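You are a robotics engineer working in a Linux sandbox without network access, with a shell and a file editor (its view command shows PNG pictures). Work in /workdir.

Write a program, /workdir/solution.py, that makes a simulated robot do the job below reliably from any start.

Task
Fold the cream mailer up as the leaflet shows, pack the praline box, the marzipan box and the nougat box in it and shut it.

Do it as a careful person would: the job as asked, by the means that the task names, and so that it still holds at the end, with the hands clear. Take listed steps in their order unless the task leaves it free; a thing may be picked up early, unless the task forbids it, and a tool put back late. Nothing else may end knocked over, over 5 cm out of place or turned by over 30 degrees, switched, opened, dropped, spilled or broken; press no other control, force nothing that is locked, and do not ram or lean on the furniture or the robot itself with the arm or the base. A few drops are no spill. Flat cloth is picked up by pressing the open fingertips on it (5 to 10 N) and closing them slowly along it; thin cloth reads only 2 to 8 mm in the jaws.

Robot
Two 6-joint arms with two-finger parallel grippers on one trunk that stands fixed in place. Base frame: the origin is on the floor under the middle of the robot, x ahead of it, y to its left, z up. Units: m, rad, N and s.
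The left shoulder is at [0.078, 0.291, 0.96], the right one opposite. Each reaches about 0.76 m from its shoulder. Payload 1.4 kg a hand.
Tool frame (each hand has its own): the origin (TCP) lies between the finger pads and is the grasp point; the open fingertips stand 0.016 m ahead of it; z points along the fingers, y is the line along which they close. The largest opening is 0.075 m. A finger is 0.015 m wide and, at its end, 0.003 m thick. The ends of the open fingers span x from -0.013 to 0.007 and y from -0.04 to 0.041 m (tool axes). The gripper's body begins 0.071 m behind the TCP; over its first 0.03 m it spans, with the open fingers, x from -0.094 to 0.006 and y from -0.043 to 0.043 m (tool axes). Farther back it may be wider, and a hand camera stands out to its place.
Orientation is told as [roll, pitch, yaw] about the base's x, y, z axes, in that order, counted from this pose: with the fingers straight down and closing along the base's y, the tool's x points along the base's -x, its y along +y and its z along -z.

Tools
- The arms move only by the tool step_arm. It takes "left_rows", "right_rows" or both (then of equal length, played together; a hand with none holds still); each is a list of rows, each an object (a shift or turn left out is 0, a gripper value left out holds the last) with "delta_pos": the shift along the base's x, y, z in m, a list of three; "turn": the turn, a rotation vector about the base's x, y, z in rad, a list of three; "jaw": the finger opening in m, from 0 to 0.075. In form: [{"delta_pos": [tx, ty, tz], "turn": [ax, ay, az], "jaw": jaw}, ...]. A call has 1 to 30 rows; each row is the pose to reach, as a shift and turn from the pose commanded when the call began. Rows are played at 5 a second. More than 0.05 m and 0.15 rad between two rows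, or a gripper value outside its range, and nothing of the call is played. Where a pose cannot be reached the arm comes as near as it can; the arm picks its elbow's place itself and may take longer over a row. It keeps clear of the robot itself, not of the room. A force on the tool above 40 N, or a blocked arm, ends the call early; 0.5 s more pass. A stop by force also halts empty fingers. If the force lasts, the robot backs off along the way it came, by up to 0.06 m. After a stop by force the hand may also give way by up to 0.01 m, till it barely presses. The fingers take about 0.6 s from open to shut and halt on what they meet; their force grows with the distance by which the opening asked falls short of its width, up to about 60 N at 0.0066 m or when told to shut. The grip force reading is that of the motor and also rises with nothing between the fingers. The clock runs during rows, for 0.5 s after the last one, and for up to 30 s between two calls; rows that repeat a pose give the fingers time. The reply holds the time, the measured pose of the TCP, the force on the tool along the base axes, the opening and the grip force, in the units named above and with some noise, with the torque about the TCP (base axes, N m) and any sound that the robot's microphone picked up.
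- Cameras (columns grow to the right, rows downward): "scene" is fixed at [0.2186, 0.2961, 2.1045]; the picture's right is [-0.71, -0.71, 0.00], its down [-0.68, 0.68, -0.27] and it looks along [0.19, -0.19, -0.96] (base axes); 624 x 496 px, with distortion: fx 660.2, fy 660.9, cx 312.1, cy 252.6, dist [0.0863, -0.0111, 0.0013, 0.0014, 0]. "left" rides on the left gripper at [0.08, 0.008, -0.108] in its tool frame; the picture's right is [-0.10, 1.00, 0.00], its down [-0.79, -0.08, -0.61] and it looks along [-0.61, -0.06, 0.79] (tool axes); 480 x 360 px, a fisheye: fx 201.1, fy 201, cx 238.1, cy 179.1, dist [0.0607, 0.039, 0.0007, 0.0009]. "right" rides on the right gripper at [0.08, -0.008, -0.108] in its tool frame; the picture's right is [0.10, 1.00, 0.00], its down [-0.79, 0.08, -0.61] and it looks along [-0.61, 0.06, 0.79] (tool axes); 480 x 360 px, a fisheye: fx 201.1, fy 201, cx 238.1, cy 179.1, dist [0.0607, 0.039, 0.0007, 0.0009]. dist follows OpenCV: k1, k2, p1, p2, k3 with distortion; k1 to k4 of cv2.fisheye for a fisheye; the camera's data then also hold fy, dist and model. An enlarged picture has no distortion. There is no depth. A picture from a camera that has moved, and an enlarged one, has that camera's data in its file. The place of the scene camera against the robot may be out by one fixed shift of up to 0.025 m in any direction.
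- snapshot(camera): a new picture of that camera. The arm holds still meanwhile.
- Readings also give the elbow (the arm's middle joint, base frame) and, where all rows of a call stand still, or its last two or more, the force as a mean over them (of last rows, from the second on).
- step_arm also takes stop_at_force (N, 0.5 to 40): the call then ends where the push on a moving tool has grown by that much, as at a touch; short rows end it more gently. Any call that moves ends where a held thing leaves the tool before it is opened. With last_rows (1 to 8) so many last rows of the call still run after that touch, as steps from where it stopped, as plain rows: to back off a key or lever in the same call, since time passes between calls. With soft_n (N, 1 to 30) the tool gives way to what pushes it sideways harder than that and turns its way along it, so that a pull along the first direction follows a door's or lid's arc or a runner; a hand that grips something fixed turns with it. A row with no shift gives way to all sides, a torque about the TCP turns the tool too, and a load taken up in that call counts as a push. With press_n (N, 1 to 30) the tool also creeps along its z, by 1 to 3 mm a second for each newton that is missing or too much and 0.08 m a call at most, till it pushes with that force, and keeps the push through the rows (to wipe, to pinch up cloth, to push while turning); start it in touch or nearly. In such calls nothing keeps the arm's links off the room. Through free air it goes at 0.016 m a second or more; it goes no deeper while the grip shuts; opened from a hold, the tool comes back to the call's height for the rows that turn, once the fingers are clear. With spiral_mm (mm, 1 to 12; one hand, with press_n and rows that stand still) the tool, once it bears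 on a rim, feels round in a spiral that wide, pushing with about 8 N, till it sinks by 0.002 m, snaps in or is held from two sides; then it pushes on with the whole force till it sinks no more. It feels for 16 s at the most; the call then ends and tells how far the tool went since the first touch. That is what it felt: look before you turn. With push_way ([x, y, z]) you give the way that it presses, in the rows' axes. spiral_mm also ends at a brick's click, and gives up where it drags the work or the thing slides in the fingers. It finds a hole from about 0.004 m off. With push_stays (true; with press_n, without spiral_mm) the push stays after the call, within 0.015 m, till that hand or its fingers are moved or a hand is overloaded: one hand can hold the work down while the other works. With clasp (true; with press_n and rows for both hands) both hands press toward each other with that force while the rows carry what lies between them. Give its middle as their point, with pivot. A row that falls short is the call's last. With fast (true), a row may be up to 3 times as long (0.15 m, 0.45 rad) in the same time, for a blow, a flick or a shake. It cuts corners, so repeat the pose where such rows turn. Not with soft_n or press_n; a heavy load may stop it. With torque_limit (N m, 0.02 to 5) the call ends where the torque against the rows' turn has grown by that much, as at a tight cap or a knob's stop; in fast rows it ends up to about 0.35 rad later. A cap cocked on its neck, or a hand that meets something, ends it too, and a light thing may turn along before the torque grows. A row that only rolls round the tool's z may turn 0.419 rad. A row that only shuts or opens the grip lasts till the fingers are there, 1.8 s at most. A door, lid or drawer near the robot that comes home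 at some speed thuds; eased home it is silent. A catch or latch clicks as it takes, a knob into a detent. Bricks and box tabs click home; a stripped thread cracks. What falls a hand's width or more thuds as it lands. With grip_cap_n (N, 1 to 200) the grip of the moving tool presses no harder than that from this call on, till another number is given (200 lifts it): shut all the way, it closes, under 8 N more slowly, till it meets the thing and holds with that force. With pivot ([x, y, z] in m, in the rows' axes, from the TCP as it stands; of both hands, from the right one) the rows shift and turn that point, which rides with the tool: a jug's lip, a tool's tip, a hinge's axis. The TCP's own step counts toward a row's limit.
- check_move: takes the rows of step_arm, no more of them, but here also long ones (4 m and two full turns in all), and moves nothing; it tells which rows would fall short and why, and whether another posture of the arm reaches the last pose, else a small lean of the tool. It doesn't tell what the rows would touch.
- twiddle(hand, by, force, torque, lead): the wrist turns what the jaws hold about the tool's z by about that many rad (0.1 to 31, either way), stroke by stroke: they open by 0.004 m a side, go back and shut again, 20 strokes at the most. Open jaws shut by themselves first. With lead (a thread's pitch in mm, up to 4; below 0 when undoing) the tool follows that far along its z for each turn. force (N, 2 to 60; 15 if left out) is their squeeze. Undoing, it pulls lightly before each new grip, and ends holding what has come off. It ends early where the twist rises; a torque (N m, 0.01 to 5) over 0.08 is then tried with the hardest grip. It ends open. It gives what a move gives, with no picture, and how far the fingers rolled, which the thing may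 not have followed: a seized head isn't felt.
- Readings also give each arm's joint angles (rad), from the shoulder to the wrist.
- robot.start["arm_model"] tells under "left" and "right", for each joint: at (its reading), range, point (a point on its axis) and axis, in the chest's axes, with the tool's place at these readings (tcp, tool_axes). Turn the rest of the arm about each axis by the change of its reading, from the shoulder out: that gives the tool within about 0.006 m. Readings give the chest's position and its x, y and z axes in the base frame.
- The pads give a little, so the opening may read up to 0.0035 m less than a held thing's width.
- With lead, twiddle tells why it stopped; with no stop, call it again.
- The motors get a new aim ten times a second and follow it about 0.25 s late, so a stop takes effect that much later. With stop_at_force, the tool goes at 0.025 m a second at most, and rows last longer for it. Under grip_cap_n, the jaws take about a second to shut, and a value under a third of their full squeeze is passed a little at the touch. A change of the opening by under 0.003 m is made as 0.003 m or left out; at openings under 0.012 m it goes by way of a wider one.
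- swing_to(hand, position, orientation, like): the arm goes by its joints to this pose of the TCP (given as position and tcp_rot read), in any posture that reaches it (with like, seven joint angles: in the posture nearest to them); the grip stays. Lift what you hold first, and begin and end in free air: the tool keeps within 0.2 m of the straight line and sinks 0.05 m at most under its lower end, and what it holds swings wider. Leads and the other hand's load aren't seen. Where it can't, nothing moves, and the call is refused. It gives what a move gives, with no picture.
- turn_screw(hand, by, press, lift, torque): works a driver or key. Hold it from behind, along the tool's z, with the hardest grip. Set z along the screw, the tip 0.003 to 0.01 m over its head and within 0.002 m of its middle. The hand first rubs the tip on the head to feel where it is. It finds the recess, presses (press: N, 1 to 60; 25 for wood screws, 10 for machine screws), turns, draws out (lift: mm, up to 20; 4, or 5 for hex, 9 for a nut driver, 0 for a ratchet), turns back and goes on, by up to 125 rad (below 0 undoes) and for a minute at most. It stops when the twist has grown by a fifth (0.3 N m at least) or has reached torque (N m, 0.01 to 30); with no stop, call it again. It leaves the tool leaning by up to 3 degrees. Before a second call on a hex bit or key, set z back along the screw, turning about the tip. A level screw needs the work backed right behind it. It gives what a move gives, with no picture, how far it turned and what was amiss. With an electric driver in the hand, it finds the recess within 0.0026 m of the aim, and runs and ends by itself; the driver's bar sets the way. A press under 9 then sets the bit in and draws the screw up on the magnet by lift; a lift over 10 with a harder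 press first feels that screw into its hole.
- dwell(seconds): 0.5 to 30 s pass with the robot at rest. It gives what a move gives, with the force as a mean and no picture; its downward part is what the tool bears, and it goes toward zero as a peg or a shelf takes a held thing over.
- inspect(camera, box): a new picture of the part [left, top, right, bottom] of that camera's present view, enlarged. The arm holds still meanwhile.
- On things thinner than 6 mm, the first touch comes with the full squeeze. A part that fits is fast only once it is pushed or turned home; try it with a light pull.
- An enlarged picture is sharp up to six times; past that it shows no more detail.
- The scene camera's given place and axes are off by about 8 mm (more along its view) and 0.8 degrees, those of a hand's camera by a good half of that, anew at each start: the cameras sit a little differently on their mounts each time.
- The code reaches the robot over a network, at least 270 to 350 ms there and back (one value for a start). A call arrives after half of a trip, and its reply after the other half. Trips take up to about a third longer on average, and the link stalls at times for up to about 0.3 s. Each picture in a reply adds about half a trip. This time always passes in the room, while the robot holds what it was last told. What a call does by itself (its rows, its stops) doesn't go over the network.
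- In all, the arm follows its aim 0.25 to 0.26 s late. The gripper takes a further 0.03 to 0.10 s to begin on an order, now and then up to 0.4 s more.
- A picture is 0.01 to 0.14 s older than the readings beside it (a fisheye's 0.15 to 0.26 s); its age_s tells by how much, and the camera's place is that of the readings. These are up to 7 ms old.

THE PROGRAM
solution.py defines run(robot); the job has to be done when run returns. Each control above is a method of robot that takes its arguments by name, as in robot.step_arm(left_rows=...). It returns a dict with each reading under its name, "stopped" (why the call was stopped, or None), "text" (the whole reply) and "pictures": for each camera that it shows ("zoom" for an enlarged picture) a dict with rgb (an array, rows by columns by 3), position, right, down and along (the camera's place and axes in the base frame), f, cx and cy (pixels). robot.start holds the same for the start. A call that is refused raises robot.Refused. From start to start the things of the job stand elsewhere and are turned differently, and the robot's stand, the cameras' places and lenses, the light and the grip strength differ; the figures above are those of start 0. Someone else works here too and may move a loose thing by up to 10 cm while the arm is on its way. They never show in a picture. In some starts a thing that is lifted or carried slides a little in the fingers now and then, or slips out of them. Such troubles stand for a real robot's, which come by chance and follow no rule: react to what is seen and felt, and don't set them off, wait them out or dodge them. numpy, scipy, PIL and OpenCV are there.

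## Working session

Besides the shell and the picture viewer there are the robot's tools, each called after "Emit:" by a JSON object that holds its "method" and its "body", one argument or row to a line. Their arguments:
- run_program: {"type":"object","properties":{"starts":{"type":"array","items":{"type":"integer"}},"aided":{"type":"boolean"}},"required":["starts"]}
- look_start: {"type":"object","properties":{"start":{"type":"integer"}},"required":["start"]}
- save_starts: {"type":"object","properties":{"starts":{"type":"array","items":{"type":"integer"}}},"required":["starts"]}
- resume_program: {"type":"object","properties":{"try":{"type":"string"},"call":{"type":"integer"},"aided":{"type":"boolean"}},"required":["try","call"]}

Start 0 reads:
clock: 0.0
left_position: [0.2895, 0.166, 1.0126]
left_tcp_rot: [-0.011, -0.002, -0.003]
left_ft_force: [-0.8, -0.1, -0.7]
left_wrist_torque: [-0.01, 0.03, 0.01]
left_width: 0.0749
left_grip_force: 0.0
left_joint angles: [0.45, 0.124, 0.0, 1.564, 1.447, 1.562, 0.447]
left_elbow: [0.108, 0.2771, 1.222]
right_position: [0.3354, -0.5136, 0.9541]
right_tcp_rot: [-0.016, -0.005, -0.003]
right_ft_force: [0.4, 0.3, -0.6]
right_wrist_torque: [-0.02, -0.01, 0.01]
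right_width: 0.0749
right_grip_force: 0.1
right_joint angles: [-0.585, 0.426, 0.0, 1.41, 1.293, 1.581, -0.583]
right_elbow: [0.167, -0.371, 1.2]
chest position: [0.0001, -0.0001, 0.9597]
chest axes: [[1.0, -0.0002, 0.0], [0.0002, 1.0, 0.0], [0.0, 0.0, 1.0]]
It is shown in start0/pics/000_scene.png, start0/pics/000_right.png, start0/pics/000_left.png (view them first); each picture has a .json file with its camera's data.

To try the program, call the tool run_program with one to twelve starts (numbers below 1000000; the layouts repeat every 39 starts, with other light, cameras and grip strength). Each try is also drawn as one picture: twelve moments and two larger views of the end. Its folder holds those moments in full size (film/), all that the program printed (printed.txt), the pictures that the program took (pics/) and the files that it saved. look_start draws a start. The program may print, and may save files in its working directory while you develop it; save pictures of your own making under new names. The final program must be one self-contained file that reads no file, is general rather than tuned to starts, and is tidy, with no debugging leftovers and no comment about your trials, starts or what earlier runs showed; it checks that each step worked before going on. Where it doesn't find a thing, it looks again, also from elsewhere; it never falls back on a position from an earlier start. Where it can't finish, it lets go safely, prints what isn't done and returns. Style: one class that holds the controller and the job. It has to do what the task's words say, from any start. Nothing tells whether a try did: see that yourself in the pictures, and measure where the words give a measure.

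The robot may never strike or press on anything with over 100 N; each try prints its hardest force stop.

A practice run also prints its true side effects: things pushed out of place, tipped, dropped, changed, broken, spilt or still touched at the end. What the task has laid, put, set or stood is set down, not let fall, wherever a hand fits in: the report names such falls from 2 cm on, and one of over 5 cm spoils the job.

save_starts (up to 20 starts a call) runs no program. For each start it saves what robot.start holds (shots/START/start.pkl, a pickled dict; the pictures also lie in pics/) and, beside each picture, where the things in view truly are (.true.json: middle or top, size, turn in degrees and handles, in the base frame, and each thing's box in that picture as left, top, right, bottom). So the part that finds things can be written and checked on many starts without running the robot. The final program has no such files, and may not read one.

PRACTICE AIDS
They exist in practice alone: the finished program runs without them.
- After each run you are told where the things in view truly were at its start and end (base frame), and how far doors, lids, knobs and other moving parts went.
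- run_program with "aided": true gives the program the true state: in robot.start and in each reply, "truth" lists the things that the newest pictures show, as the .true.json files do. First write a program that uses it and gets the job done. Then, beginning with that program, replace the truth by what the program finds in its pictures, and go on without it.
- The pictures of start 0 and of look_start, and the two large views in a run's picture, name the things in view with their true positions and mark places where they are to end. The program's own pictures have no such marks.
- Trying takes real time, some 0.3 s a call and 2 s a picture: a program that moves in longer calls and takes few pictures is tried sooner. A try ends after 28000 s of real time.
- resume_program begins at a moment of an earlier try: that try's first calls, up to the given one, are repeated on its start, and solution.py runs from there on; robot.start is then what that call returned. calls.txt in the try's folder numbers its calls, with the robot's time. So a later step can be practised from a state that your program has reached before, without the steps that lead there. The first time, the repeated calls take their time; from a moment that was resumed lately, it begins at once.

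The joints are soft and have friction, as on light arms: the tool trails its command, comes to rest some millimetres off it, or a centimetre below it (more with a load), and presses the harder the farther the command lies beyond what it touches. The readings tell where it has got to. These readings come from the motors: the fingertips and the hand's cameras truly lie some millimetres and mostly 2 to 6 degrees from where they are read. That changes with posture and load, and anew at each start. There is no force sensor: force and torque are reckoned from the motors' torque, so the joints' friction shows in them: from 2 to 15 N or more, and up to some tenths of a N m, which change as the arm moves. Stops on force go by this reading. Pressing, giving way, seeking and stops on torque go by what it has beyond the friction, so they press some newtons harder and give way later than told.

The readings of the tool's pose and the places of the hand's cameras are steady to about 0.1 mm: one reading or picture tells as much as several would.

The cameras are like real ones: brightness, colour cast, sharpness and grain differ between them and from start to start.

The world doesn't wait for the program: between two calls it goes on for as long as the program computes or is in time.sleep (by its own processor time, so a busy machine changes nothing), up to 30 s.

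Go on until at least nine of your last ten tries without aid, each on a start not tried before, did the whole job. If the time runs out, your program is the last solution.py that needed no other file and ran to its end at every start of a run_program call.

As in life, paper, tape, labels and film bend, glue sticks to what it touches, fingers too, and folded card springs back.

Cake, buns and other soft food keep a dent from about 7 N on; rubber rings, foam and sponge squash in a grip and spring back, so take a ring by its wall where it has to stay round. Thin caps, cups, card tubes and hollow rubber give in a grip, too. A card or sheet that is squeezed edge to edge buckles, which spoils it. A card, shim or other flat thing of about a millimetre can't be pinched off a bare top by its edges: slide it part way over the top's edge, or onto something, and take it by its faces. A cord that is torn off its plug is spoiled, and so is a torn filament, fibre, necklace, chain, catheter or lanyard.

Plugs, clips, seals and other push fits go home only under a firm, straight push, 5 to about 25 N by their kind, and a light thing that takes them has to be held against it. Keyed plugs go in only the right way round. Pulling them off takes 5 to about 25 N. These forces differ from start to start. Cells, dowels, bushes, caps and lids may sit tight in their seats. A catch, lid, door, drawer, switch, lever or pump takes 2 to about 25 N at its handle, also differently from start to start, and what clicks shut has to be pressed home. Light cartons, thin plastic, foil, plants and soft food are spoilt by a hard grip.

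```bash
cd /workdir; ls -laR . | head -60; cat start0/pics/*.json; nproc; free -g; python3 -c "import cv2, numpy, scipy; print(cv2.__version__, numpy.__version__, scipy.__version__)"; python3 --version; pip list 2>/dev/null
```

```text
.:
total 16
drwxr-xr-x  4 agent agent 4096 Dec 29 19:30 .
drwxr-xr-x 22 root  root  4096 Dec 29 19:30 ..
drwxr-xr-x  2 agent agent 4096 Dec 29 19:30 pics
drwxr-xr-x  3 agent agent 4096 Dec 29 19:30 start0

./pics:
total 8
drwxr-xr-x 2 agent agent 4096 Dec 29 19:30 .
drwxr-xr-x 4 agent agent 4096 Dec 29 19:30 ..

./start0:
total 12
drwxr-xr-x 3 agent agent 4096 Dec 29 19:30 .
drwxr-xr-x 4 agent agent 4096 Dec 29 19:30 ..
drwxr-xr-x 2 agent agent 4096 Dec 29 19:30 pics

./start0/pics:
total 1072
drwxr-xr-x 2 agent agent   4096 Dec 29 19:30 .
drwxr-xr-x 3 agent agent   4096 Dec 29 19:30 ..
-rw-r--r-- 1 agent agent    273 Jan  1  1970 000_left.json
-rw-r--r-- 1 agent agent 280091 Jan  1  1970 000_left.png
-rw-r--r-- 1 agent agent    273 Jan  1  1970 000_right.json
-rw-r--r-- 1 agent agent 278561 Jan  1  1970 000_right.png
-rw-r--r-- 1 agent agent    276 Jan  1  1970 000_scene.json
-rw-r--r-- 1 agent agent 508027 Jan  1  1970 000_scene.png
{"position": [0.2101, 0.1753, 1.1203], "right": [0.1011, 0.9948, -0.0105], "down": [0.7863, -0.0735, 0.6134], "along": [0.6095, -0.0702, -0.7897], "f": 201.1, "cx": 238.1, "cy": 179.1, "fy": 201.0, "dist": [0.0607, 0.039, 0.0007, 0.0009], "model": "fisheye", "age_s": 0.22}{"position": [0.2542, -0.5196, 1.0621], "right": [-0.0944, 0.9954, -0.0163], "down": [0.7845, 0.0844, 0.6144], "along": [0.613, 0.0452, -0.7888], "f": 201.1, "cx": 238.1, "cy": 179.1, "fy": 201.0, "dist": [0.0607, 0.039, 0.0007, 0.0009], "model": "fisheye", "age_s": 0.179}{"position": [0.2186, 0.2961, 2.1045], "right": [-0.7057, -0.7085, 0.0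], "down": [-0.6827, 0.6799, -0.2678], "along": [0.1898, -0.189, -0.9635], "f": 660.2, "cx": 312.1, "cy": 252.6, "fy": 660.9, "dist": [0.0863, -0.0111, 0.0013, 0.0014, 0], "model": "radial", "age_s": 0.101}2
               total        used        free      shared  buff/cache   available
Mem:               3           0           3           0           0           3
Swap:              0           0           0
4.12.0 2.3.5 1.16.1
Python 3.13.15
```

View /workdir/start0/pics/000_scene.png

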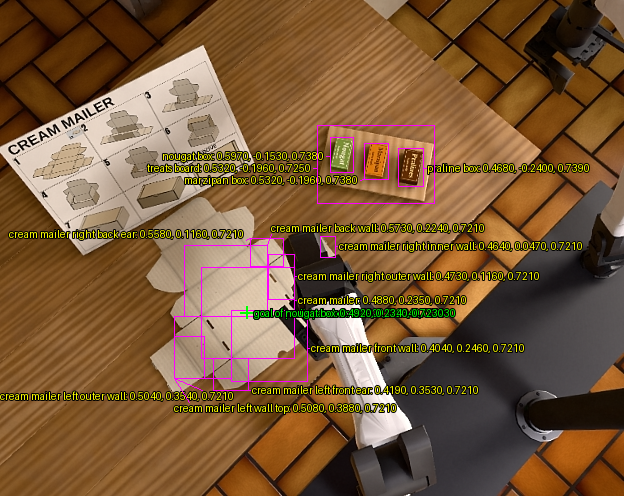

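View /workdir/start0/pics/000_left.png

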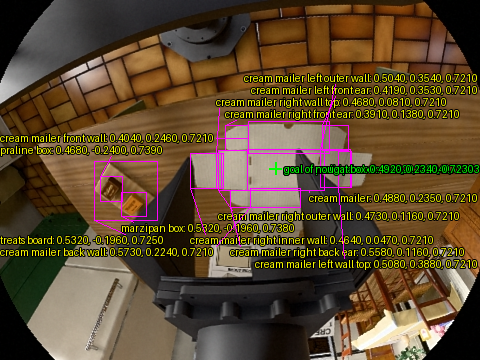

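View /workdir/start0/pics/000_right.png

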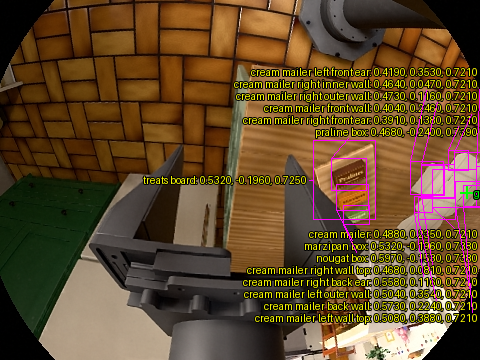

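Emit:
{"method": "save_starts", "body": {
  "starts": [0,1,2,3,4,5,6,7,8,9,10,11,12,13,14,15,16,17,18,19]
}}

```text
shots/0: start.pkl, pics/000_scene.true.json, pics/000_right.true.json, pics/000_left.true.json
shots/1: start.pkl, pics/000_scene.true.json, pics/000_right.true.json, pics/000_left.true.json
shots/2: start.pkl, pics/000_scene.true.json, pics/000_right.true.json, pics/000_left.true.json
shots/3: start.pkl, pics/000_scene.true.json, pics/000_right.true.json, pics/000_left.true.json
shots/4: start.pkl, pics/000_scene.true.json, pics/000_right.true.json, pics/000_left.true.json
shots/5: start.pkl, pics/000_scene.true.json, pics/000_right.true.json, pics/000_left.true.json
shots/6: start.pkl, pics/000_scene.true.json, pics/000_right.true.json, pics/000_left.true.json
shots/7: start.pkl, pics/000_scene.true.json, pics/000_right.true.json, pics/000_left.true.json
shots/8: start.pkl, pics/000_scene.true.json, pics/000_right.true.json, pics/000_left.true.json
shots/9: start.pkl, pics/000_scene.true.json, pics/000_right.true.json, pics/000_left.true.json
shots/10: start.pkl, pics/000_scene.true.json, pics/000_right.true.json, pics/000_left.true.json
shots/11: start.pkl, pics/000_scene.true.json, pics/000_right.true.json, pics/000_left.true.json
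shots/12: start.pkl, pics/000_scene.true.json, pics/000_right.true.json, pics/000_left.true.json
shots/13: start.pkl, pics/000_scene.true.json, pics/000_right.true.json, pics/000_left.true.json
shots/14: start.pkl, pics/000_scene.true.json, pics/000_right.true.json, pics/000_left.true.json
shots/15: start.pkl, pics/000_scene.true.json, pics/000_right.true.json, pics/000_left.true.json
shots/16: start.pkl, pics/000_scene.true.json, pics/000_right.true.json, pics/000_left.true.json
shots/17: start.pkl, pics/000_scene.true.json, pics/000_right.true.json, pics/000_left.true.json
shots/18: start.pkl, pics/000_scene.true.json, pics/000_right.true.json, pics/000_left.true.json
shots/19: start.pkl, pics/000_scene.true.json, pics/000_right.true.json, pics/000_left.true.json
```

```bash
cd /workdir; ls -R shots | head -40; cat shots/0/pics/*scene*.true.json
```

```text
shots:
0
1
10
11
12
13
14
15
16
17
18
19
2
3
4
5
6
7
8
9

shots/0:
pics
start.pkl

shots/0/pics:
000_left.json
000_left.png
000_left.true.json
000_right.json
000_right.png
000_right.true.json
000_scene.json
000_scene.png
000_scene.true.json

shots/1:
pics
start.pkl
{"time_s": 0.0, "things": [{"name": "cream mailer", "centre": [0.488, 0.235, 0.721], "size": [0.176, 0.108, 0.003], "yaw": -97.0, "tilt": 0, "foot_top_z": [0.72, 0.723], "box": [201, 267, 294, 358]}, {"name": "praline box", "centre": [0.468, -0.24, 0.739], "size": [0.04, 0.074, 0.019], "yaw": 34.0, "tilt": 0, "foot_top_z": [0.73, 0.749], "box": [398, 148, 423, 186]}, {"name": "cream mailer inside", "top": [0.492, 0.234, 0.723], "size": [0.132, 0.081], "yaw": -97.0}, {"name": "marzipan box", "centre": [0.532, -0.196, 0.738], "size": [0.04, 0.076, 0.017], "yaw": 34.0, "tilt": 0, "foot_top_z": [0.73, 0.747], "box": [364, 143, 388, 179]}, {"name": "nougat box",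 "centre": [0.597, -0.153, 0.738], "size": [0.038, 0.072, 0.017], "yaw": 34.0, "tilt": 0, "foot_top_z": [0.73, 0.747], "box": [330, 137, 353, 172]}, {"name": "cream mailer right front ear", "centre": [0.391, 0.138, 0.721], "handles": [[0.392, 0.119, 0.721]], "moves": "turns", "axis": [-0.99, 0.13, 0.0], "pivot": [0.392, 0.162, 0.721], "now": -0.0, "shut_open": [90.0, 0.0]}, {"name": "cream mailer front wall", "centre": [0.404, 0.246, 0.721], "moves": "turns", "axis": [0.13, 0.99, 0.0], "pivot": [0.435, 0.242, 0.721], "now": 0.0, "shut_open": [90.0, 0.0], "box": [231, 310, 307, 381]}, {"name": "cream mailer right outer wall", "centre": [0.473, 0.116, 0.721], "moves": "turns", "axis": [-0.99, 0.13, 0.0], "pivot": [0.477, 0.147, 0.721], "now": -0.0, "shut_open": [90.0, 0.0], "box": [268, 254, 294, 299]}, {"name": "cream mailer right wall top", "centre": [0.468, 0.081, 0.721], "moves": "turns", "axis": [-0.99, 0.13, 0.0], "pivot": [0.469, 0.085, 0.721], "now": 0.0, "shut_open": [90.0, 0.0]}, {"name": "cream mailer right inner wall", "centre": [0.464, 0.047, 0.721], "handles": [[0.461, 0.024, 0.721]], "moves": "turns", "axis": [-0.99, 0.13, 0.0], "pivot": [0.468, 0.078, 0.721], "now": 0.0, "shut_open": [90.0, 0.0], "box": [320, 236, 335, 257]}, {"name": "cream mailer left front ear", "centre": [0.419, 0.353, 0.721], "handles": [[0.425, 0.371, 0.721]], "moves": "turns", "axis": [0.99, -0.13, 0.0], "pivot": [0.414, 0.33, 0.721], "now": -0.0, "shut_open": [90.0, 0.0], "box": [213, 358, 248, 390]}, {"name": "cream mailer right back ear", "centre": [0.558, 0.116, 0.721], "handles": [[0.551, 0.099, 0.721]], "moves": "turns", "axis": [-0.99, 0.13, 0.0], "pivot": [0.563, 0.139, 0.721], "now": 0.0, "shut_open": [90.0, 0.0], "box": [250, 238, 283, 266]}, {"name": "cream mailer left outer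 wall", "centre": [0.504, 0.354, 0.721], "moves": "turns", "axis": [0.99, -0.13, 0.0], "pivot": [0.5, 0.322, 0.721], "now": -0.0, "shut_open": [90.0, 0.0], "box": [174, 316, 231, 378]}, {"name": "cream mailer back wall", "centre": [0.573, 0.224, 0.721], "moves": "turns", "axis": [-0.13, -0.99, 0.0], "pivot": [0.542, 0.228, 0.721], "now": -0.0, "shut_open": [90.0, 0.0], "box": [184, 245, 267, 316]}, {"name": "cream mailer left wall top", "centre": [0.508, 0.388, 0.721], "moves": "turns", "axis": [0.99, -0.13, 0.0], "pivot": [0.508, 0.385, 0.721], "now": 0.0, "shut_open": [90.0, 0.0], "box": [174, 336, 204, 378]}, {"name": "treats board", "centre": [0.532, -0.196, 0.725], "size": [0.24, 0.14, 0.01], "yaw": 34.0, "tilt": 0, "foot_top_z": [0.72, 0.73], "box": [317, 125, 434, 203]}]}
```

Emit:
{"method": "save_starts", "body": {
  "starts": [20,21,22,23,24,25,26,27,28,29,30,31,32,33,34,35,36,37,38]
}}

```text
shots/20: start.pkl, pics/000_scene.true.json, pics/000_right.true.json, pics/000_left.true.json
shots/21: start.pkl, pics/000_scene.true.json, pics/000_right.true.json, pics/000_left.true.json
shots/22: start.pkl, pics/000_scene.true.json, pics/000_right.true.json, pics/000_left.true.json
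shots/23: start.pkl, pics/000_scene.true.json, pics/000_right.true.json, pics/000_left.true.json
shots/24: start.pkl, pics/000_scene.true.json, pics/000_right.true.json, pics/000_left.true.json
shots/25: start.pkl, pics/000_scene.true.json, pics/000_right.true.json, pics/000_left.true.json
shots/26: start.pkl, pics/000_scene.true.json, pics/000_right.true.json, pics/000_left.true.json
shots/27: start.pkl, pics/000_scene.true.json, pics/000_right.true.json, pics/000_left.true.json
shots/28: start.pkl, pics/000_scene.true.json, pics/000_right.true.json, pics/000_left.true.json
shots/29: start.pkl, pics/000_scene.true.json, pics/000_right.true.json, pics/000_left.true.json
shots/30: start.pkl, pics/000_scene.true.json, pics/000_right.true.json, pics/000_left.true.json
shots/31: start.pkl, pics/000_scene.true.json, pics/000_right.true.json, pics/000_left.true.json
shots/32: start.pkl, pics/000_scene.true.json, pics/000_right.true.json, pics/000_left.true.json
shots/33: start.pkl, pics/000_scene.true.json, pics/000_right.true.json, pics/000_left.true.json
shots/34: start.pkl, pics/000_scene.true.json, pics/000_right.true.json, pics/000_left.true.json
shots/35: start.pkl, pics/000_scene.true.json, pics/000_right.true.json, pics/000_left.true.json
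shots/36: start.pkl, pics/000_scene.true.json, pics/000_right.true.json, pics/000_left.true.json
shots/37: start.pkl, pics/000_scene.true.json, pics/000_right.true.json, pics/000_left.true.json
shots/38: start.pkl, pics/000_scene.true.json, pics/000_right.true.json, pics/000_left.true.json
```

```bash
cd /workdir; cat > /tmp/a.py <<'E'
import pickle, numpy as np, json
d=pickle.load(open('shots/0/start.pkl','rb'))
for k,v in d.items():
    if k=='pictures':
        for c,p in v.items(): print(c,{a:(b if a!='rgb' else b.shape) for a,b in p.items()})
    else: print(k,':',v)
from PIL import Image
ims=[Image.open(f'shots/{i}/pics/000_scene.png') for i in range(39)]
for s in range(0,39,12):
    W=Image.new('RGB',(624*4,496*3))
    for j,im in enumerate(ims[s:s+12]): W.paste(im,(624*(j%4),496*(j//4)))
    W.resize((1872,1116)).save(f'/tmp/m{s//12}.png')
E
python3 /tmp/a.py
```

```text
stopped : None
text : clock: 0.0
left_position: [0.2895, 0.166, 1.0126]
left_tcp_rot: [-0.011, -0.002, -0.003]
left_ft_force: [-0.8, -0.1, -0.7]
left_wrist_torque: [-0.01, 0.03, 0.01]
left_width: 0.0749
left_grip_force: 0.0
left_joint angles: [0.45, 0.124, 0.0, 1.564, 1.447, 1.562, 0.447]
left_elbow: [0.108, 0.2771, 1.222]
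right_position: [0.3354, -0.5136, 0.9541]
right_tcp_rot: [-0.016, -0.005, -0.003]
right_ft_force: [0.4, 0.3, -0.6]
right_wrist_torque: [-0.02, -0.01, 0.01]
right_width: 0.0749
right_grip_force: 0.1
right_joint angles: [-0.585, 0.426, 0.0, 1.41, 1.293, 1.581, -0.583]
right_elbow: [0.167, -0.371, 1.2]
chest position: [0.0001, -0.0001, 0.9597]
chest axes: [[1.0, -0.0002, 0.0], [0.0002, 1.0, 0.0], [0.0, 0.0, 1.0]]
clock : 0.0
left_position : [0.2895, 0.166, 1.0126]
left_tcp_rot : [-0.011, -0.002, -0.003]
left_ft_force : [-0.8, -0.1, -0.7]
left_wrist_torque : [-0.01, 0.03, 0.01]
left_width : 0.0749
left_grip_force : 0.0
left_joint angles : [0.45, 0.124, 0.0, 1.564, 1.447, 1.562, 0.447]
left_elbow : [0.108, 0.2771, 1.222]
right_position : [0.3354, -0.5136, 0.9541]
right_tcp_rot : [-0.016, -0.005, -0.003]
right_ft_force : [0.4, 0.3, -0.6]
right_wrist_torque : [-0.02, -0.01, 0.01]
right_width : 0.0749
right_grip_force : 0.1
right_joint angles : [-0.585, 0.426, 0.0, 1.41, 1.293, 1.581, -0.583]
right_elbow : [0.167, -0.371, 1.2]
chest position : [0.0001, -0.0001, 0.9597]
chest axes : [[1.0, -0.0002, 0.0], [0.0002, 1.0, 0.0], [0.0, 0.0, 1.0]]
scene {'position': array([0.2186, 0.2961, 2.1045]), 'right': array([-0.7057, -0.7085,  0.    ]), 'down': array([-0.6827,  0.6799, -0.2678]), 'along': array([ 0.1898, -0.189 , -0.9635]), 'f': 660.2, 'cx': 312.1, 'cy': 252.6, 'fy': 660.9, 'dist': array([ 0.0863, -0.0111,  0.0013,  0.0014,  0.    ]), 'model': 'radial', 'age_s': 0.101, 'rgb': (496, 624, 3)}
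right {'position': array([ 0.2542, -0.5196,  1.0621]), 'right': array([-0.0944,  0.9954, -0.0163]), 'down': array([0.7845, 0.0844, 0.6144]), 'along': array([ 0.613 ,  0.0452, -0.7888]), 'f': 201.1, 'cx': 238.1, 'cy': 179.1, 'fy': 201.0, 'dist': array([0.0607, 0.039 , 0.0007, 0.0009]), 'model': 'fisheye', 'age_s': 0.179, 'rgb': (360, 480, 3)}
left {'position': array([0.2101, 0.1753, 1.1203]), 'right': array([ 0.1011,  0.9948, -0.0105]), 'down': array([ 0.7863, -0.0735,  0.6134]), 'along': array([ 0.6095, -0.0702, -0.7897]), 'f': 201.1, 'cx': 238.1, 'cy': 179.1, 'fy': 201.0, 'dist': array([0.0607, 0.039 , 0.0007, 0.0009]), 'model': 'fisheye', 'age_s': 0.22, 'rgb': (360, 480, 3)}
arm_model : {'left': {'at': [0.45082, 0.12462, 0.0, 1.56364, 1.44723, 1.5619, 0.4475], 'range': [[-2.58309, 3.01942], [-1.53589, 2.05949], [0.0, 0.0], [0.03491, 3.05433], [-1.53589, 1.53589], [0.03491, 3.10669], [-2.05949, 2.05949]], 'point': [[0.06, 0.3, -0.0409], [0.078, 0.2913, 0.0], [0.078, 0.2913, 0.0], [0.1075, 0.277, 0.262], [0.3329, 0.1679, 0.2928], [0.3688, 0.1505, 0.2191], [0.3333, 0.1674, 0.1835]], 'axis': [[0.0, 0.0, -1.0], [0.4357, 0.9001, 0.0], [0.0, 0.0, 0.0], [0.4357, 0.9001, 0.0], [0.4357, 0.9001, 0.0], [0.9001, -0.4356, 0.0061], [-0.0016, 0.0107, 0.9999]], 'slides': [False, False, False, False, False, False, False], 'tcp': [0.2895, 0.1661, 0.0525], 'tool_axes': [[-1.0, 0.0033, -0.0017], [0.0033, 0.9999, -0.0107], [0.0016, -0.0107, -0.9999]]}, 'right': {'at': [-0.58486, 0.42516, 0.0, 1.41005, 1.29277, 1.58127, -0.58242], 'range': [[-2.58309, 3.01942], [-1.53589, 2.05949], [0.0, 0.0], [0.03491, 3.05433], [-1.53589, 1.53589], [0.03491, 3.10669], [-2.05949, 2.05949]], 'point': [[0.06, -0.3, -0.0409], [0.0767, -0.311, 0.0], [0.0767, -0.311, 0.0], [0.1675, -0.3711, 0.2405], [0.3777, -0.5103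, 0.2344], [0.4115, -0.5327, 0.161], [0.3788, -0.5115, 0.1251]], 'axis': [[0.0, 0.0, 1.0], [0.552, 0.8338, 0.0], [0.0, 0.0, 0.0], [0.552, 0.8338, 0.0], [0.552, 0.8338, 0.0], [-0.8337, 0.552, -0.0137], [0.0056, -0.0163, -0.9999]], 'slides': [False, False, False, False, False, False, False], 'tcp': [0.3355, -0.5135, -0.0061], 'tool_axes': [[-1.0, 0.0025, -0.0057], [0.0026, 0.9999, -0.0163], [0.0056, -0.0163, -0.9999]]}}
```

View /tmp/m0.png

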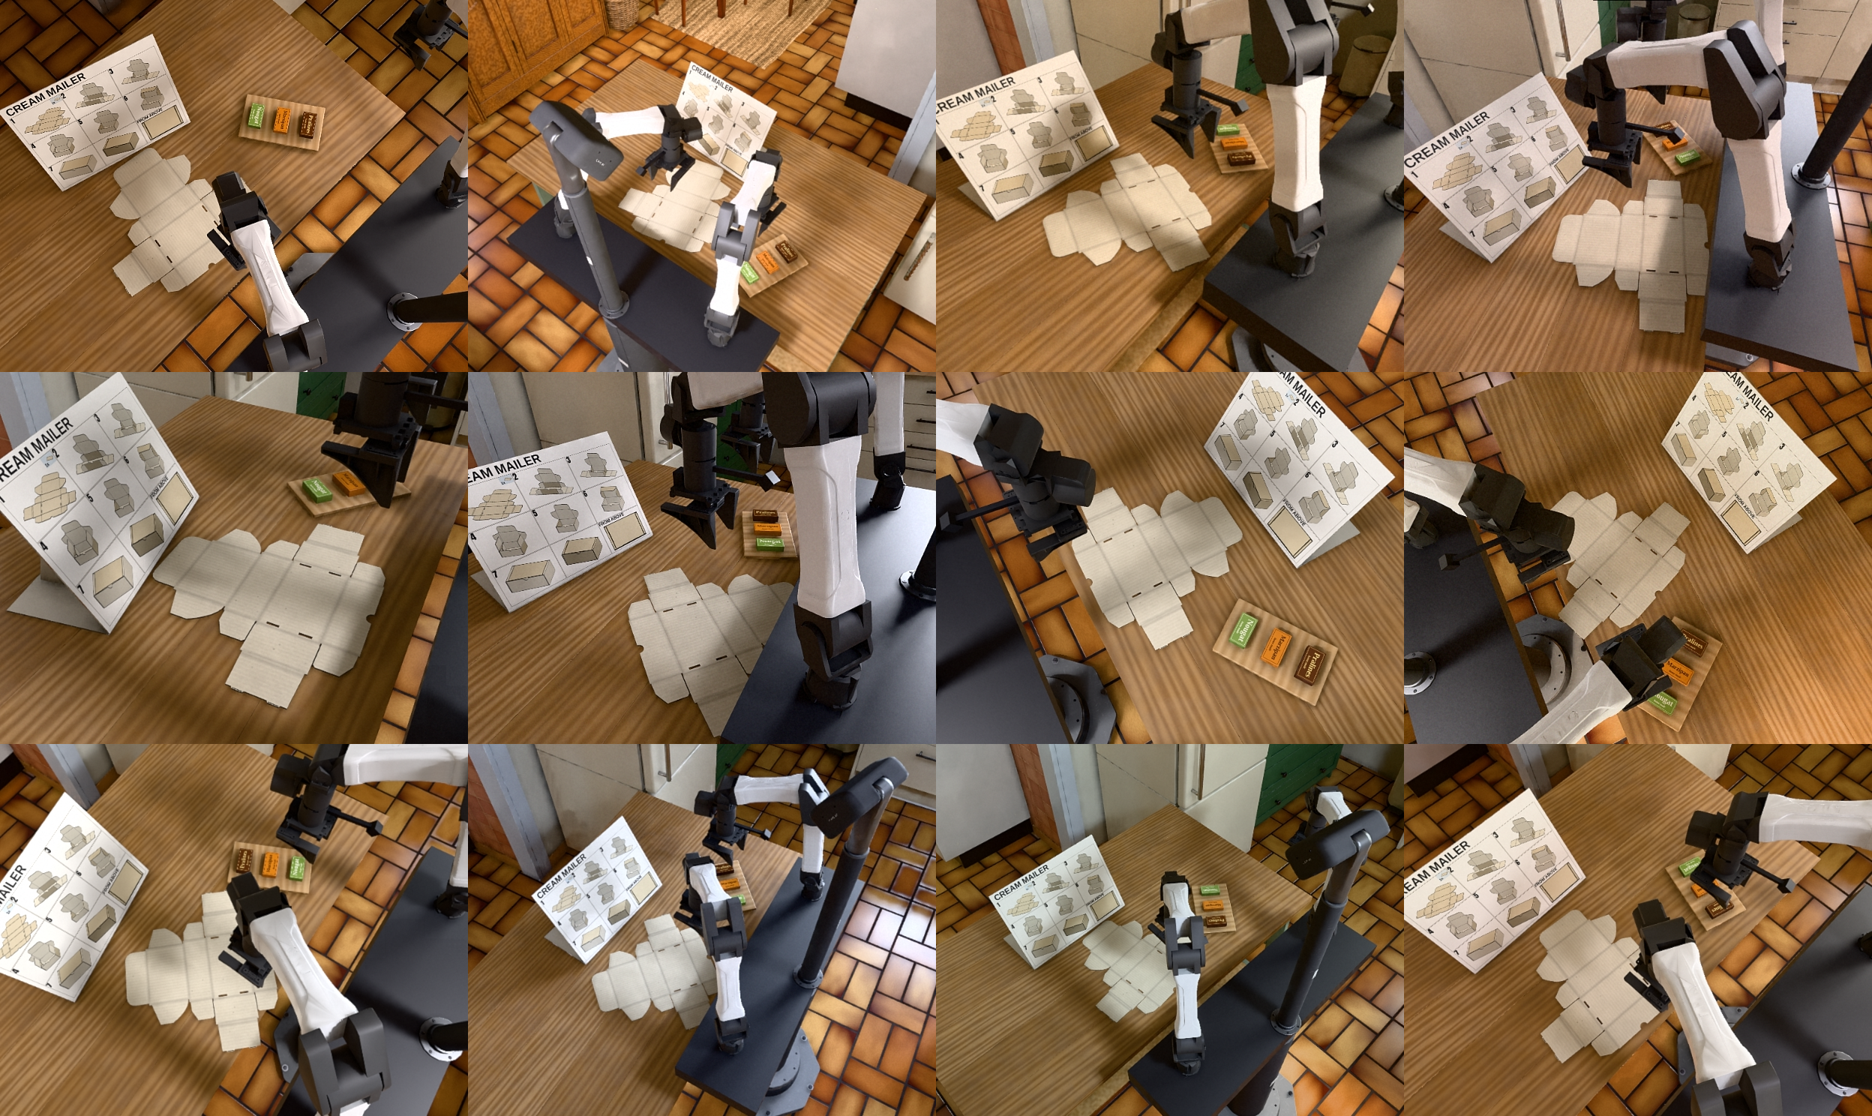

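```bash
cd /workdir; cat > /tmp/a.py <<'E'
import pickle, numpy as np, json, glob
for i in range(39):
    T={}
    for f in glob.glob(f'shots/{i}/pics/*.true.json'):
        for t in json.load(open(f))['things']: T[t['name']]=t
    d=pickle.load(open(f'shots/{i}/start.pkl','rb'))
    s=f'{i:2d} '
    for n in ['cream mailer','treats board','praline box','marzipan box','nougat box']:
        t=T.get(n)
        if t: s+=f"{n[:3]} {t['centre'][:3] if n[0]=='c' else t['centre'][:2]} {[round(x*1000) for x in t['size']]} {t['yaw']:.0f}|"
    print(s.replace(', ',','))
    o=[n for n in T if not n.startswith('cream mailer') and n not in ['treats board','praline box','marzipan box','nougat box']]
    if o: print('    ',o)
E
python3 /tmp/a.py
```

```text
 0 cre [0.488,0.235,0.721] [176,108,3] -97|tre [0.532,-0.196] [240,140,10] 34|pra [0.468,-0.24] [40,74,19] 34|mar [0.532,-0.196] [40,76,17] 34|nou [0.597,-0.153] [38,72,17] 34|
 1 cre [0.374,0.106,0.721] [176,108,3] -78|tre [0.397,-0.261] [240,140,10] 157|pra [0.468,-0.292] [40,74,19] 157|mar [0.397,-0.261] [40,76,17] 157|nou [0.325,-0.231] [38,72,17] 157|
 2 cre [0.453,0.248,0.721] [176,108,3] -25|pra [0.364,-0.043] [40,74,19] -41|mar [0.422,-0.095] [40,76,17] -41|nou [0.481,-0.146] [38,72,17] -41|
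 3 cre [0.276,0.195,0.721] [176,108,3] -80|tre [0.313,-0.181] [240,140,10] 131|pra [0.364,-0.24] [40,74,19] 131|mar [0.313,-0.181] [40,76,17] 131|nou [0.261,-0.122] [38,72,17] 131|
 4 cre [0.373,0.062,0.721] [176,108,3] -87|tre [0.424,-0.307] [240,140,10] 49|pra [0.372,-0.365] [40,74,19] 49|mar [0.424,-0.307] [40,76,17] 49|nou [0.475,-0.248] [38,72,17] 49|
 5 cre [0.335,0.194,0.721] [176,108,3] 140|tre [0.329,-0.24] [240,140,10] 115|pra [0.362,-0.311] [40,74,19] 115|mar [0.329,-0.24] [40,76,17] 115|nou [0.297,-0.169] [38,72,17] 115|
 6 cre [0.441,0.096,0.721] [176,108,3] -92|pra [0.659,-0.315] [40,74,19] 122|mar [0.618,-0.249] [40,76,17] 122|nou [0.577,-0.182] [38,72,17] 122|
 7 cre [0.475,0.051,0.721] [176,108,3] 22|tre [0.469,-0.25] [240,140,10] -146|pra [0.534,-0.207] [40,74,19] -146|mar [0.469,-0.25] [40,76,17] -146|nou [0.404,-0.293] [38,72,17] -146|
 8 cre [0.441,0.087,0.721] [176,108,3] -48|tre [0.505,-0.228] [240,140,10] -156|pra [0.576,-0.196] [40,74,19] -156|mar [0.505,-0.228] [40,76,17] -156|nou [0.434,-0.26] [38,72,17] -156|
 9 cre [0.355,0.099,0.721] [176,108,3] -40|tre [0.358,-0.289] [240,140,10] 133|pra [0.411,-0.346] [40,74,19] 133|mar [0.358,-0.289] [40,76,17] 133|nou [0.305,-0.232] [38,72,17] 133|
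10 cre [0.426,0.111,0.721] [176,108,3] -84|pra [0.409,-0.207] [40,74,19] -39|mar [0.47,-0.255] [40,76,17] -39|nou [0.531,-0.304] [38,72,17] -39|
11 cre [0.437,0.21,0.721] [176,108,3] -94|tre [0.477,-0.199] [240,140,10] -16|pra [0.402,-0.178] [40,74,19] -16|mar [0.477,-0.199] [40,76,17] -16|nou [0.552,-0.22] [38,72,17] -16|
12 cre [0.421,0.167,0.721] [176,108,3] -84|pra [0.623,-0.085] [40,74,19] -102|mar [0.607,-0.161] [40,76,17] -102|nou [0.59,-0.237] [38,72,17] -102|
13 cre [0.336,0.145,0.721] [176,108,3] -99|tre [0.399,-0.249] [240,140,10] 59|pra [0.359,-0.316] [40,74,19] 59|mar [0.399,-0.249] [40,76,17] 59|nou [0.44,-0.182] [38,72,17] 59|
14 cre [0.388,0.213,0.721] [176,108,3] -70|pra [0.477,-0.11] [40,74,19] -150|mar [0.41,-0.149] [40,76,17] -150|nou [0.342,-0.189] [38,72,17] -150|
15 cre [0.381,0.242,0.721] [176,108,3] -18|pra [0.534,-0.048] [40,74,19] -138|mar [0.476,-0.1] [40,76,17] -138|nou [0.418,-0.152] [38,72,17] -138|
16 cre [0.434,0.056,0.721] [176,108,3] -74|pra [0.531,-0.222] [40,74,19] -43|mar [0.588,-0.275] [40,76,17] -43|nou [0.645,-0.329] [38,72,17] -43|
17 cre [0.322,0.081,0.722] [176,108,3] -73|tre [0.472,-0.257] [240,140,10] 91|pra [0.473,-0.335] [40,74,19] 91|mar [0.472,-0.257] [40,76,17] 91|nou [0.472,-0.179] [38,72,17] 91|
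18 cre [0.487,0.182,0.721] [176,108,3] -52|tre [0.442,-0.256] [240,140,10] 59|pra [0.402,-0.323] [40,74,19] 59|mar [0.442,-0.256] [40,76,17] 59|nou [0.482,-0.189] [38,72,17] 59|
19 cre [0.438,0.0,0.721] [176,108,3] -62|pra [0.552,-0.409] [40,74,19] 108|mar [0.528,-0.335] [40,76,17] 108|nou [0.503,-0.26] [38,72,17] 108|
20 cre [0.41,0.233,0.721] [176,108,3] -14|pra [0.478,-0.245] [40,74,19] 113|mar [0.448,-0.173] [40,76,17] 113|nou [0.418,-0.101] [38,72,17] 113|
21 cre [0.377,0.048,0.721] [176,108,3] -16|tre [0.518,-0.248] [240,140,10] 121|pra [0.557,-0.315] [40,74,19] 121|mar [0.518,-0.248] [40,76,17] 121|nou [0.478,-0.18] [38,72,17] 121|
22 cre [0.361,0.277,0.721] [176,108,3] -42|pra [0.431,-0.029] [40,74,19] -90|mar [0.43,-0.107] [40,76,17] -90|nou [0.43,-0.185] [38,72,17] -90|
23 cre [0.426,0.114,0.721] [176,108,3] -80|tre [0.448,-0.231] [240,140,10] -20|pra [0.375,-0.204] [40,74,19] -20|mar [0.448,-0.231] [40,76,17] -20|nou [0.521,-0.258] [38,72,17] -20|
24 cre [0.495,0.314,0.721] [176,108,3] 42|pra [0.555,-0.127] [40,74,19] -143|mar [0.492,-0.174] [40,76,17] -143|nou [0.43,-0.22] [38,72,17] -143|
25 cre [0.428,0.168,0.721] [176,108,3] -36|pra [0.427,-0.179] [40,74,19] -62|mar [0.463,-0.248] [40,76,17] -62|nou [0.499,-0.317] [38,72,17] -62|
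26 cre [0.32,0.248,0.721] [176,108,3] -82|pra [0.485,-0.244] [40,74,19] -169|mar [0.408,-0.258] [40,76,17] -169|nou [0.331,-0.272] [38,72,17] -169|
27 cre [0.398,0.166,0.721] [176,108,3] -59|pra [0.391,-0.161] [40,74,19] -6|mar [0.468,-0.169] [40,76,17] -6|nou [0.546,-0.178] [38,72,17] -6|
28 cre [0.397,0.241,0.721] [176,108,3] -155|tre [0.372,-0.138] [240,140,10] -177|pra [0.45,-0.134] [40,74,19] -177|mar [0.372,-0.138] [40,76,17] -177|nou [0.294,-0.142] [38,72,17] -177|
29 cre [0.382,0.129,0.721] [176,108,3] -100|tre [0.564,-0.129] [240,140,10] 164|pra [0.639,-0.15] [40,74,19] 164|mar [0.564,-0.129] [40,76,17] 164|nou [0.489,-0.107] [38,72,17] 164|
30 cre [0.438,0.148,0.721] [176,108,3] -67|pra [0.423,-0.17] [40,74,19] -9|mar [0.5,-0.182] [40,76,17] -9|nou [0.577,-0.193] [38,72,17] -9|
31 cre [0.488,0.106,0.721] [176,108,3] -31|pra [0.533,-0.251] [40,74,19] 130|mar [0.483,-0.191] [40,76,17] 130|nou [0.433,-0.131] [38,72,17] 130|
32 cre [0.403,0.035,0.721] [176,108,3] 24|tre [0.551,-0.301] [240,140,10] -39|pra [0.49,-0.252] [40,74,19] -39|mar [0.551,-0.301] [40,76,17] -39|nou [0.612,-0.35] [38,72,17] -39|
33 cre [0.393,0.125,0.721] [176,108,3] 39|tre [0.498,-0.302] [240,140,10] -61|pra [0.46,-0.234] [40,74,19] -61|mar [0.498,-0.302] [40,76,17] -61|nou [0.536,-0.37] [38,72,17] -61|
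34 cre [0.485,0.151,0.721] [176,108,3] -119|tre [0.483,-0.249] [240,140,10] 90|pra [0.483,-0.327] [40,74,19] 90|mar [0.483,-0.249] [40,76,17] 90|nou [0.482,-0.171] [38,72,17] 90|
35 cre [0.361,0.108,0.721] [176,108,3] -117|tre [0.484,-0.278] [240,140,10] -63|pra [0.448,-0.209] [40,74,19] -63|mar [0.484,-0.278] [40,76,17] -63|nou [0.519,-0.348] [38,72,17] -63|
36 cre [0.385,0.082,0.721] [176,108,3] -69|tre [0.521,-0.207] [240,140,10] 4|pra [0.444,-0.212] [40,74,19] 4|mar [0.521,-0.207] [40,76,17] 4|nou [0.599,-0.202] [38,72,17] 4|
37 cre [0.431,0.091,0.721] [176,108,3] -72|tre [0.417,-0.261] [240,140,10] -21|pra [0.344,-0.233] [40,74,19] -21|mar [0.417,-0.261] [40,76,17] -21|nou [0.49,-0.289] [38,72,17] -21|
38 cre [0.401,0.219,0.721] [176,108,3] -77|pra [0.516,-0.08] [40,74,19] -122|mar [0.475,-0.146] [40,76,17] -122|nou [0.434,-0.213] [38,72,17] -122|
```

View /tmp/m1.png

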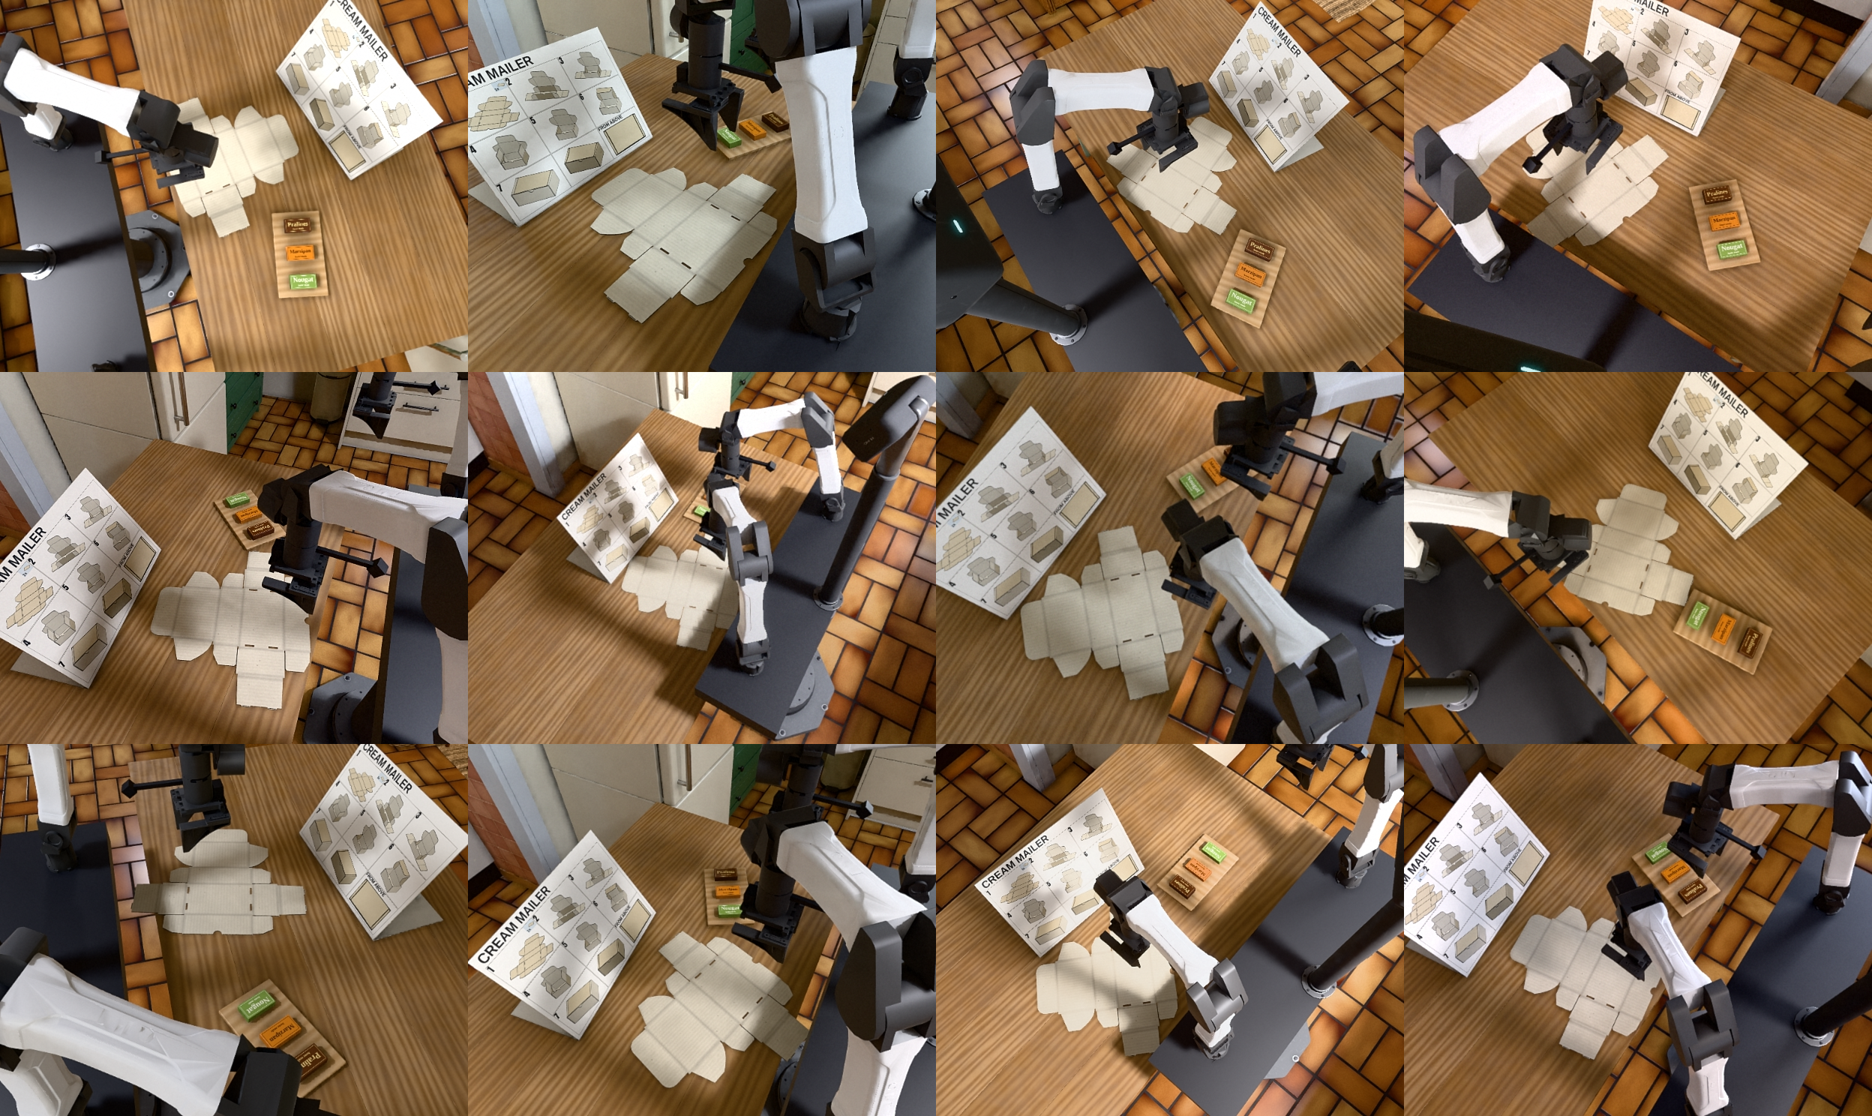

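View /tmp/m2.png

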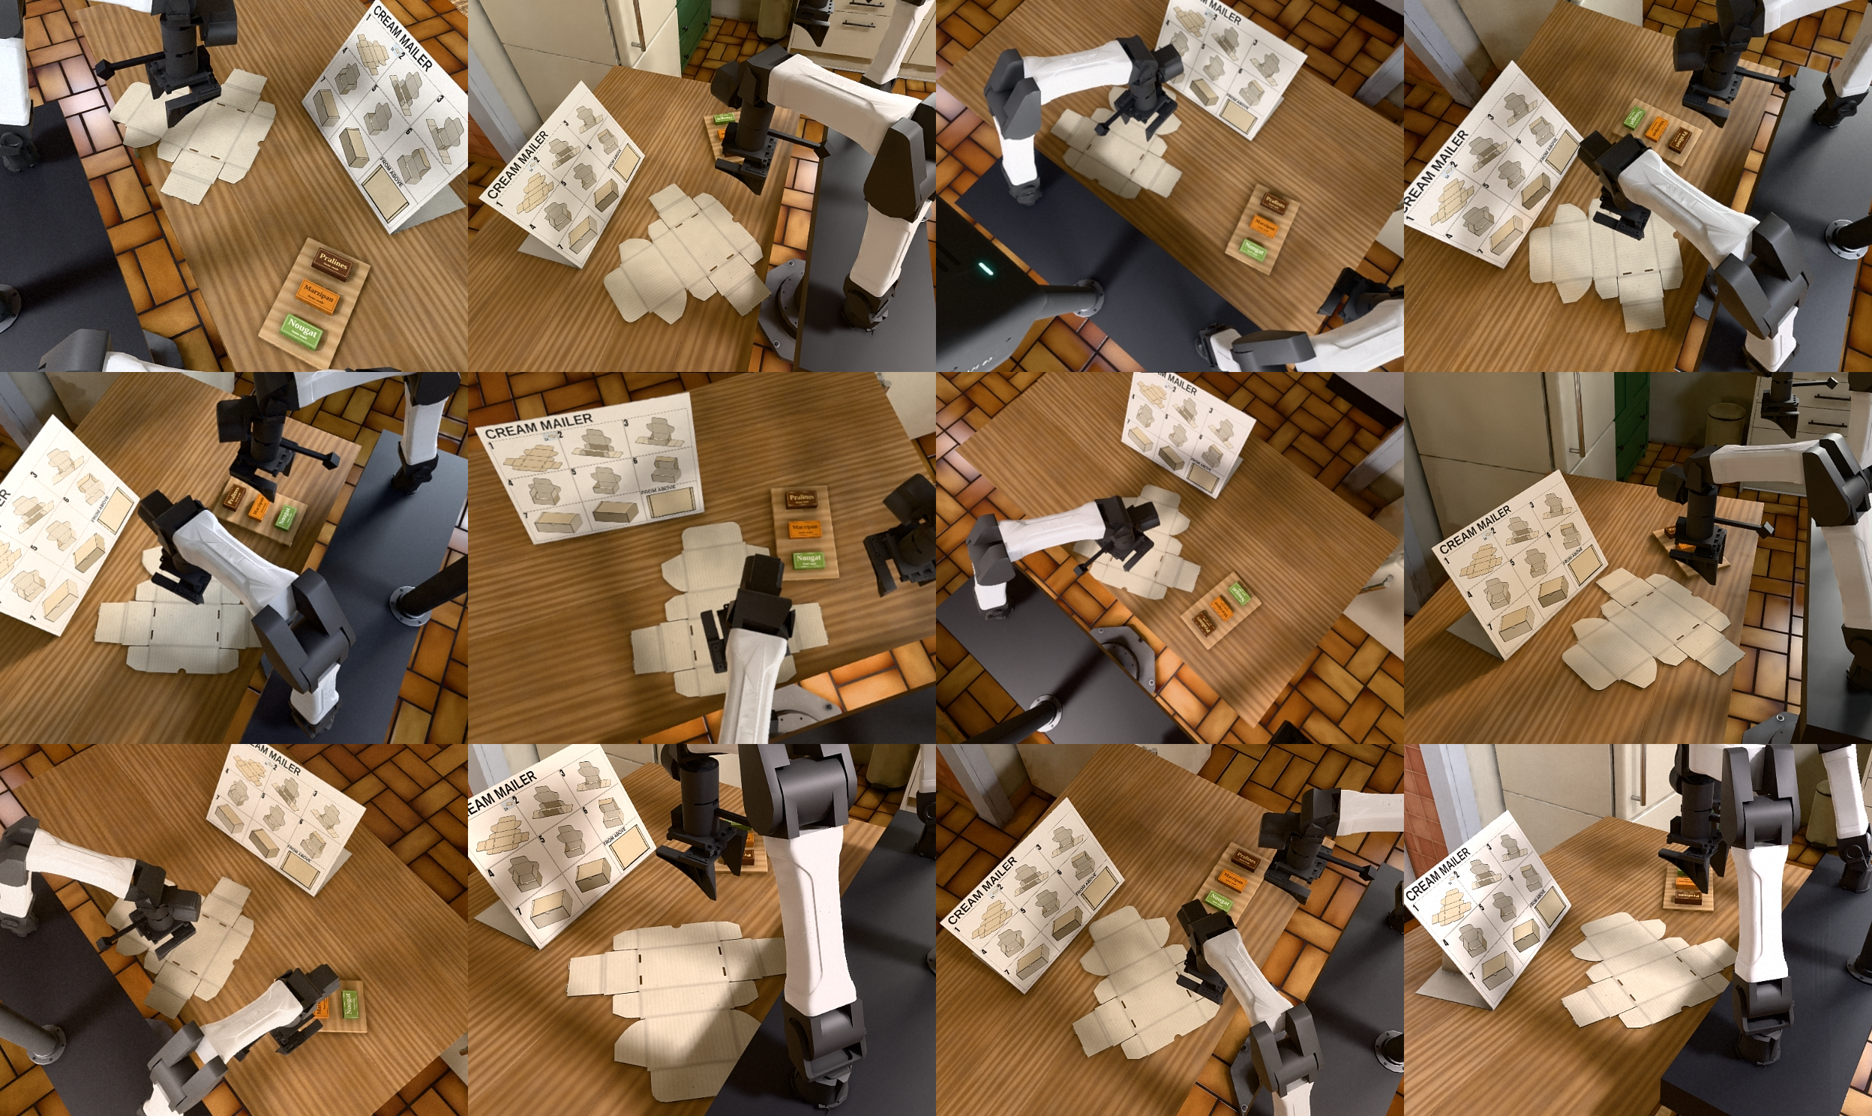

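```bash
cd /workdir; cat > solution.py <<'E'
def run(robot):
    print(robot.start.get("truth"))
    for box in ([0,0,260,320],[20,60,140,160],[100,30,220,130],[130,80,250,180],[20,130,140,230],[100,130,220,230],[50,190,170,300],[190,180,510,460]):
        r=robot.inspect(camera="scene", box=box)
        print(r["text"][:200])
        print({k:(v if k!='rgb' else v.shape) for k,v in r["pictures"]["zoom"].items()})
    print([a for a in dir(robot) if not a.startswith('_')])
E
```

```text
(no output)
```

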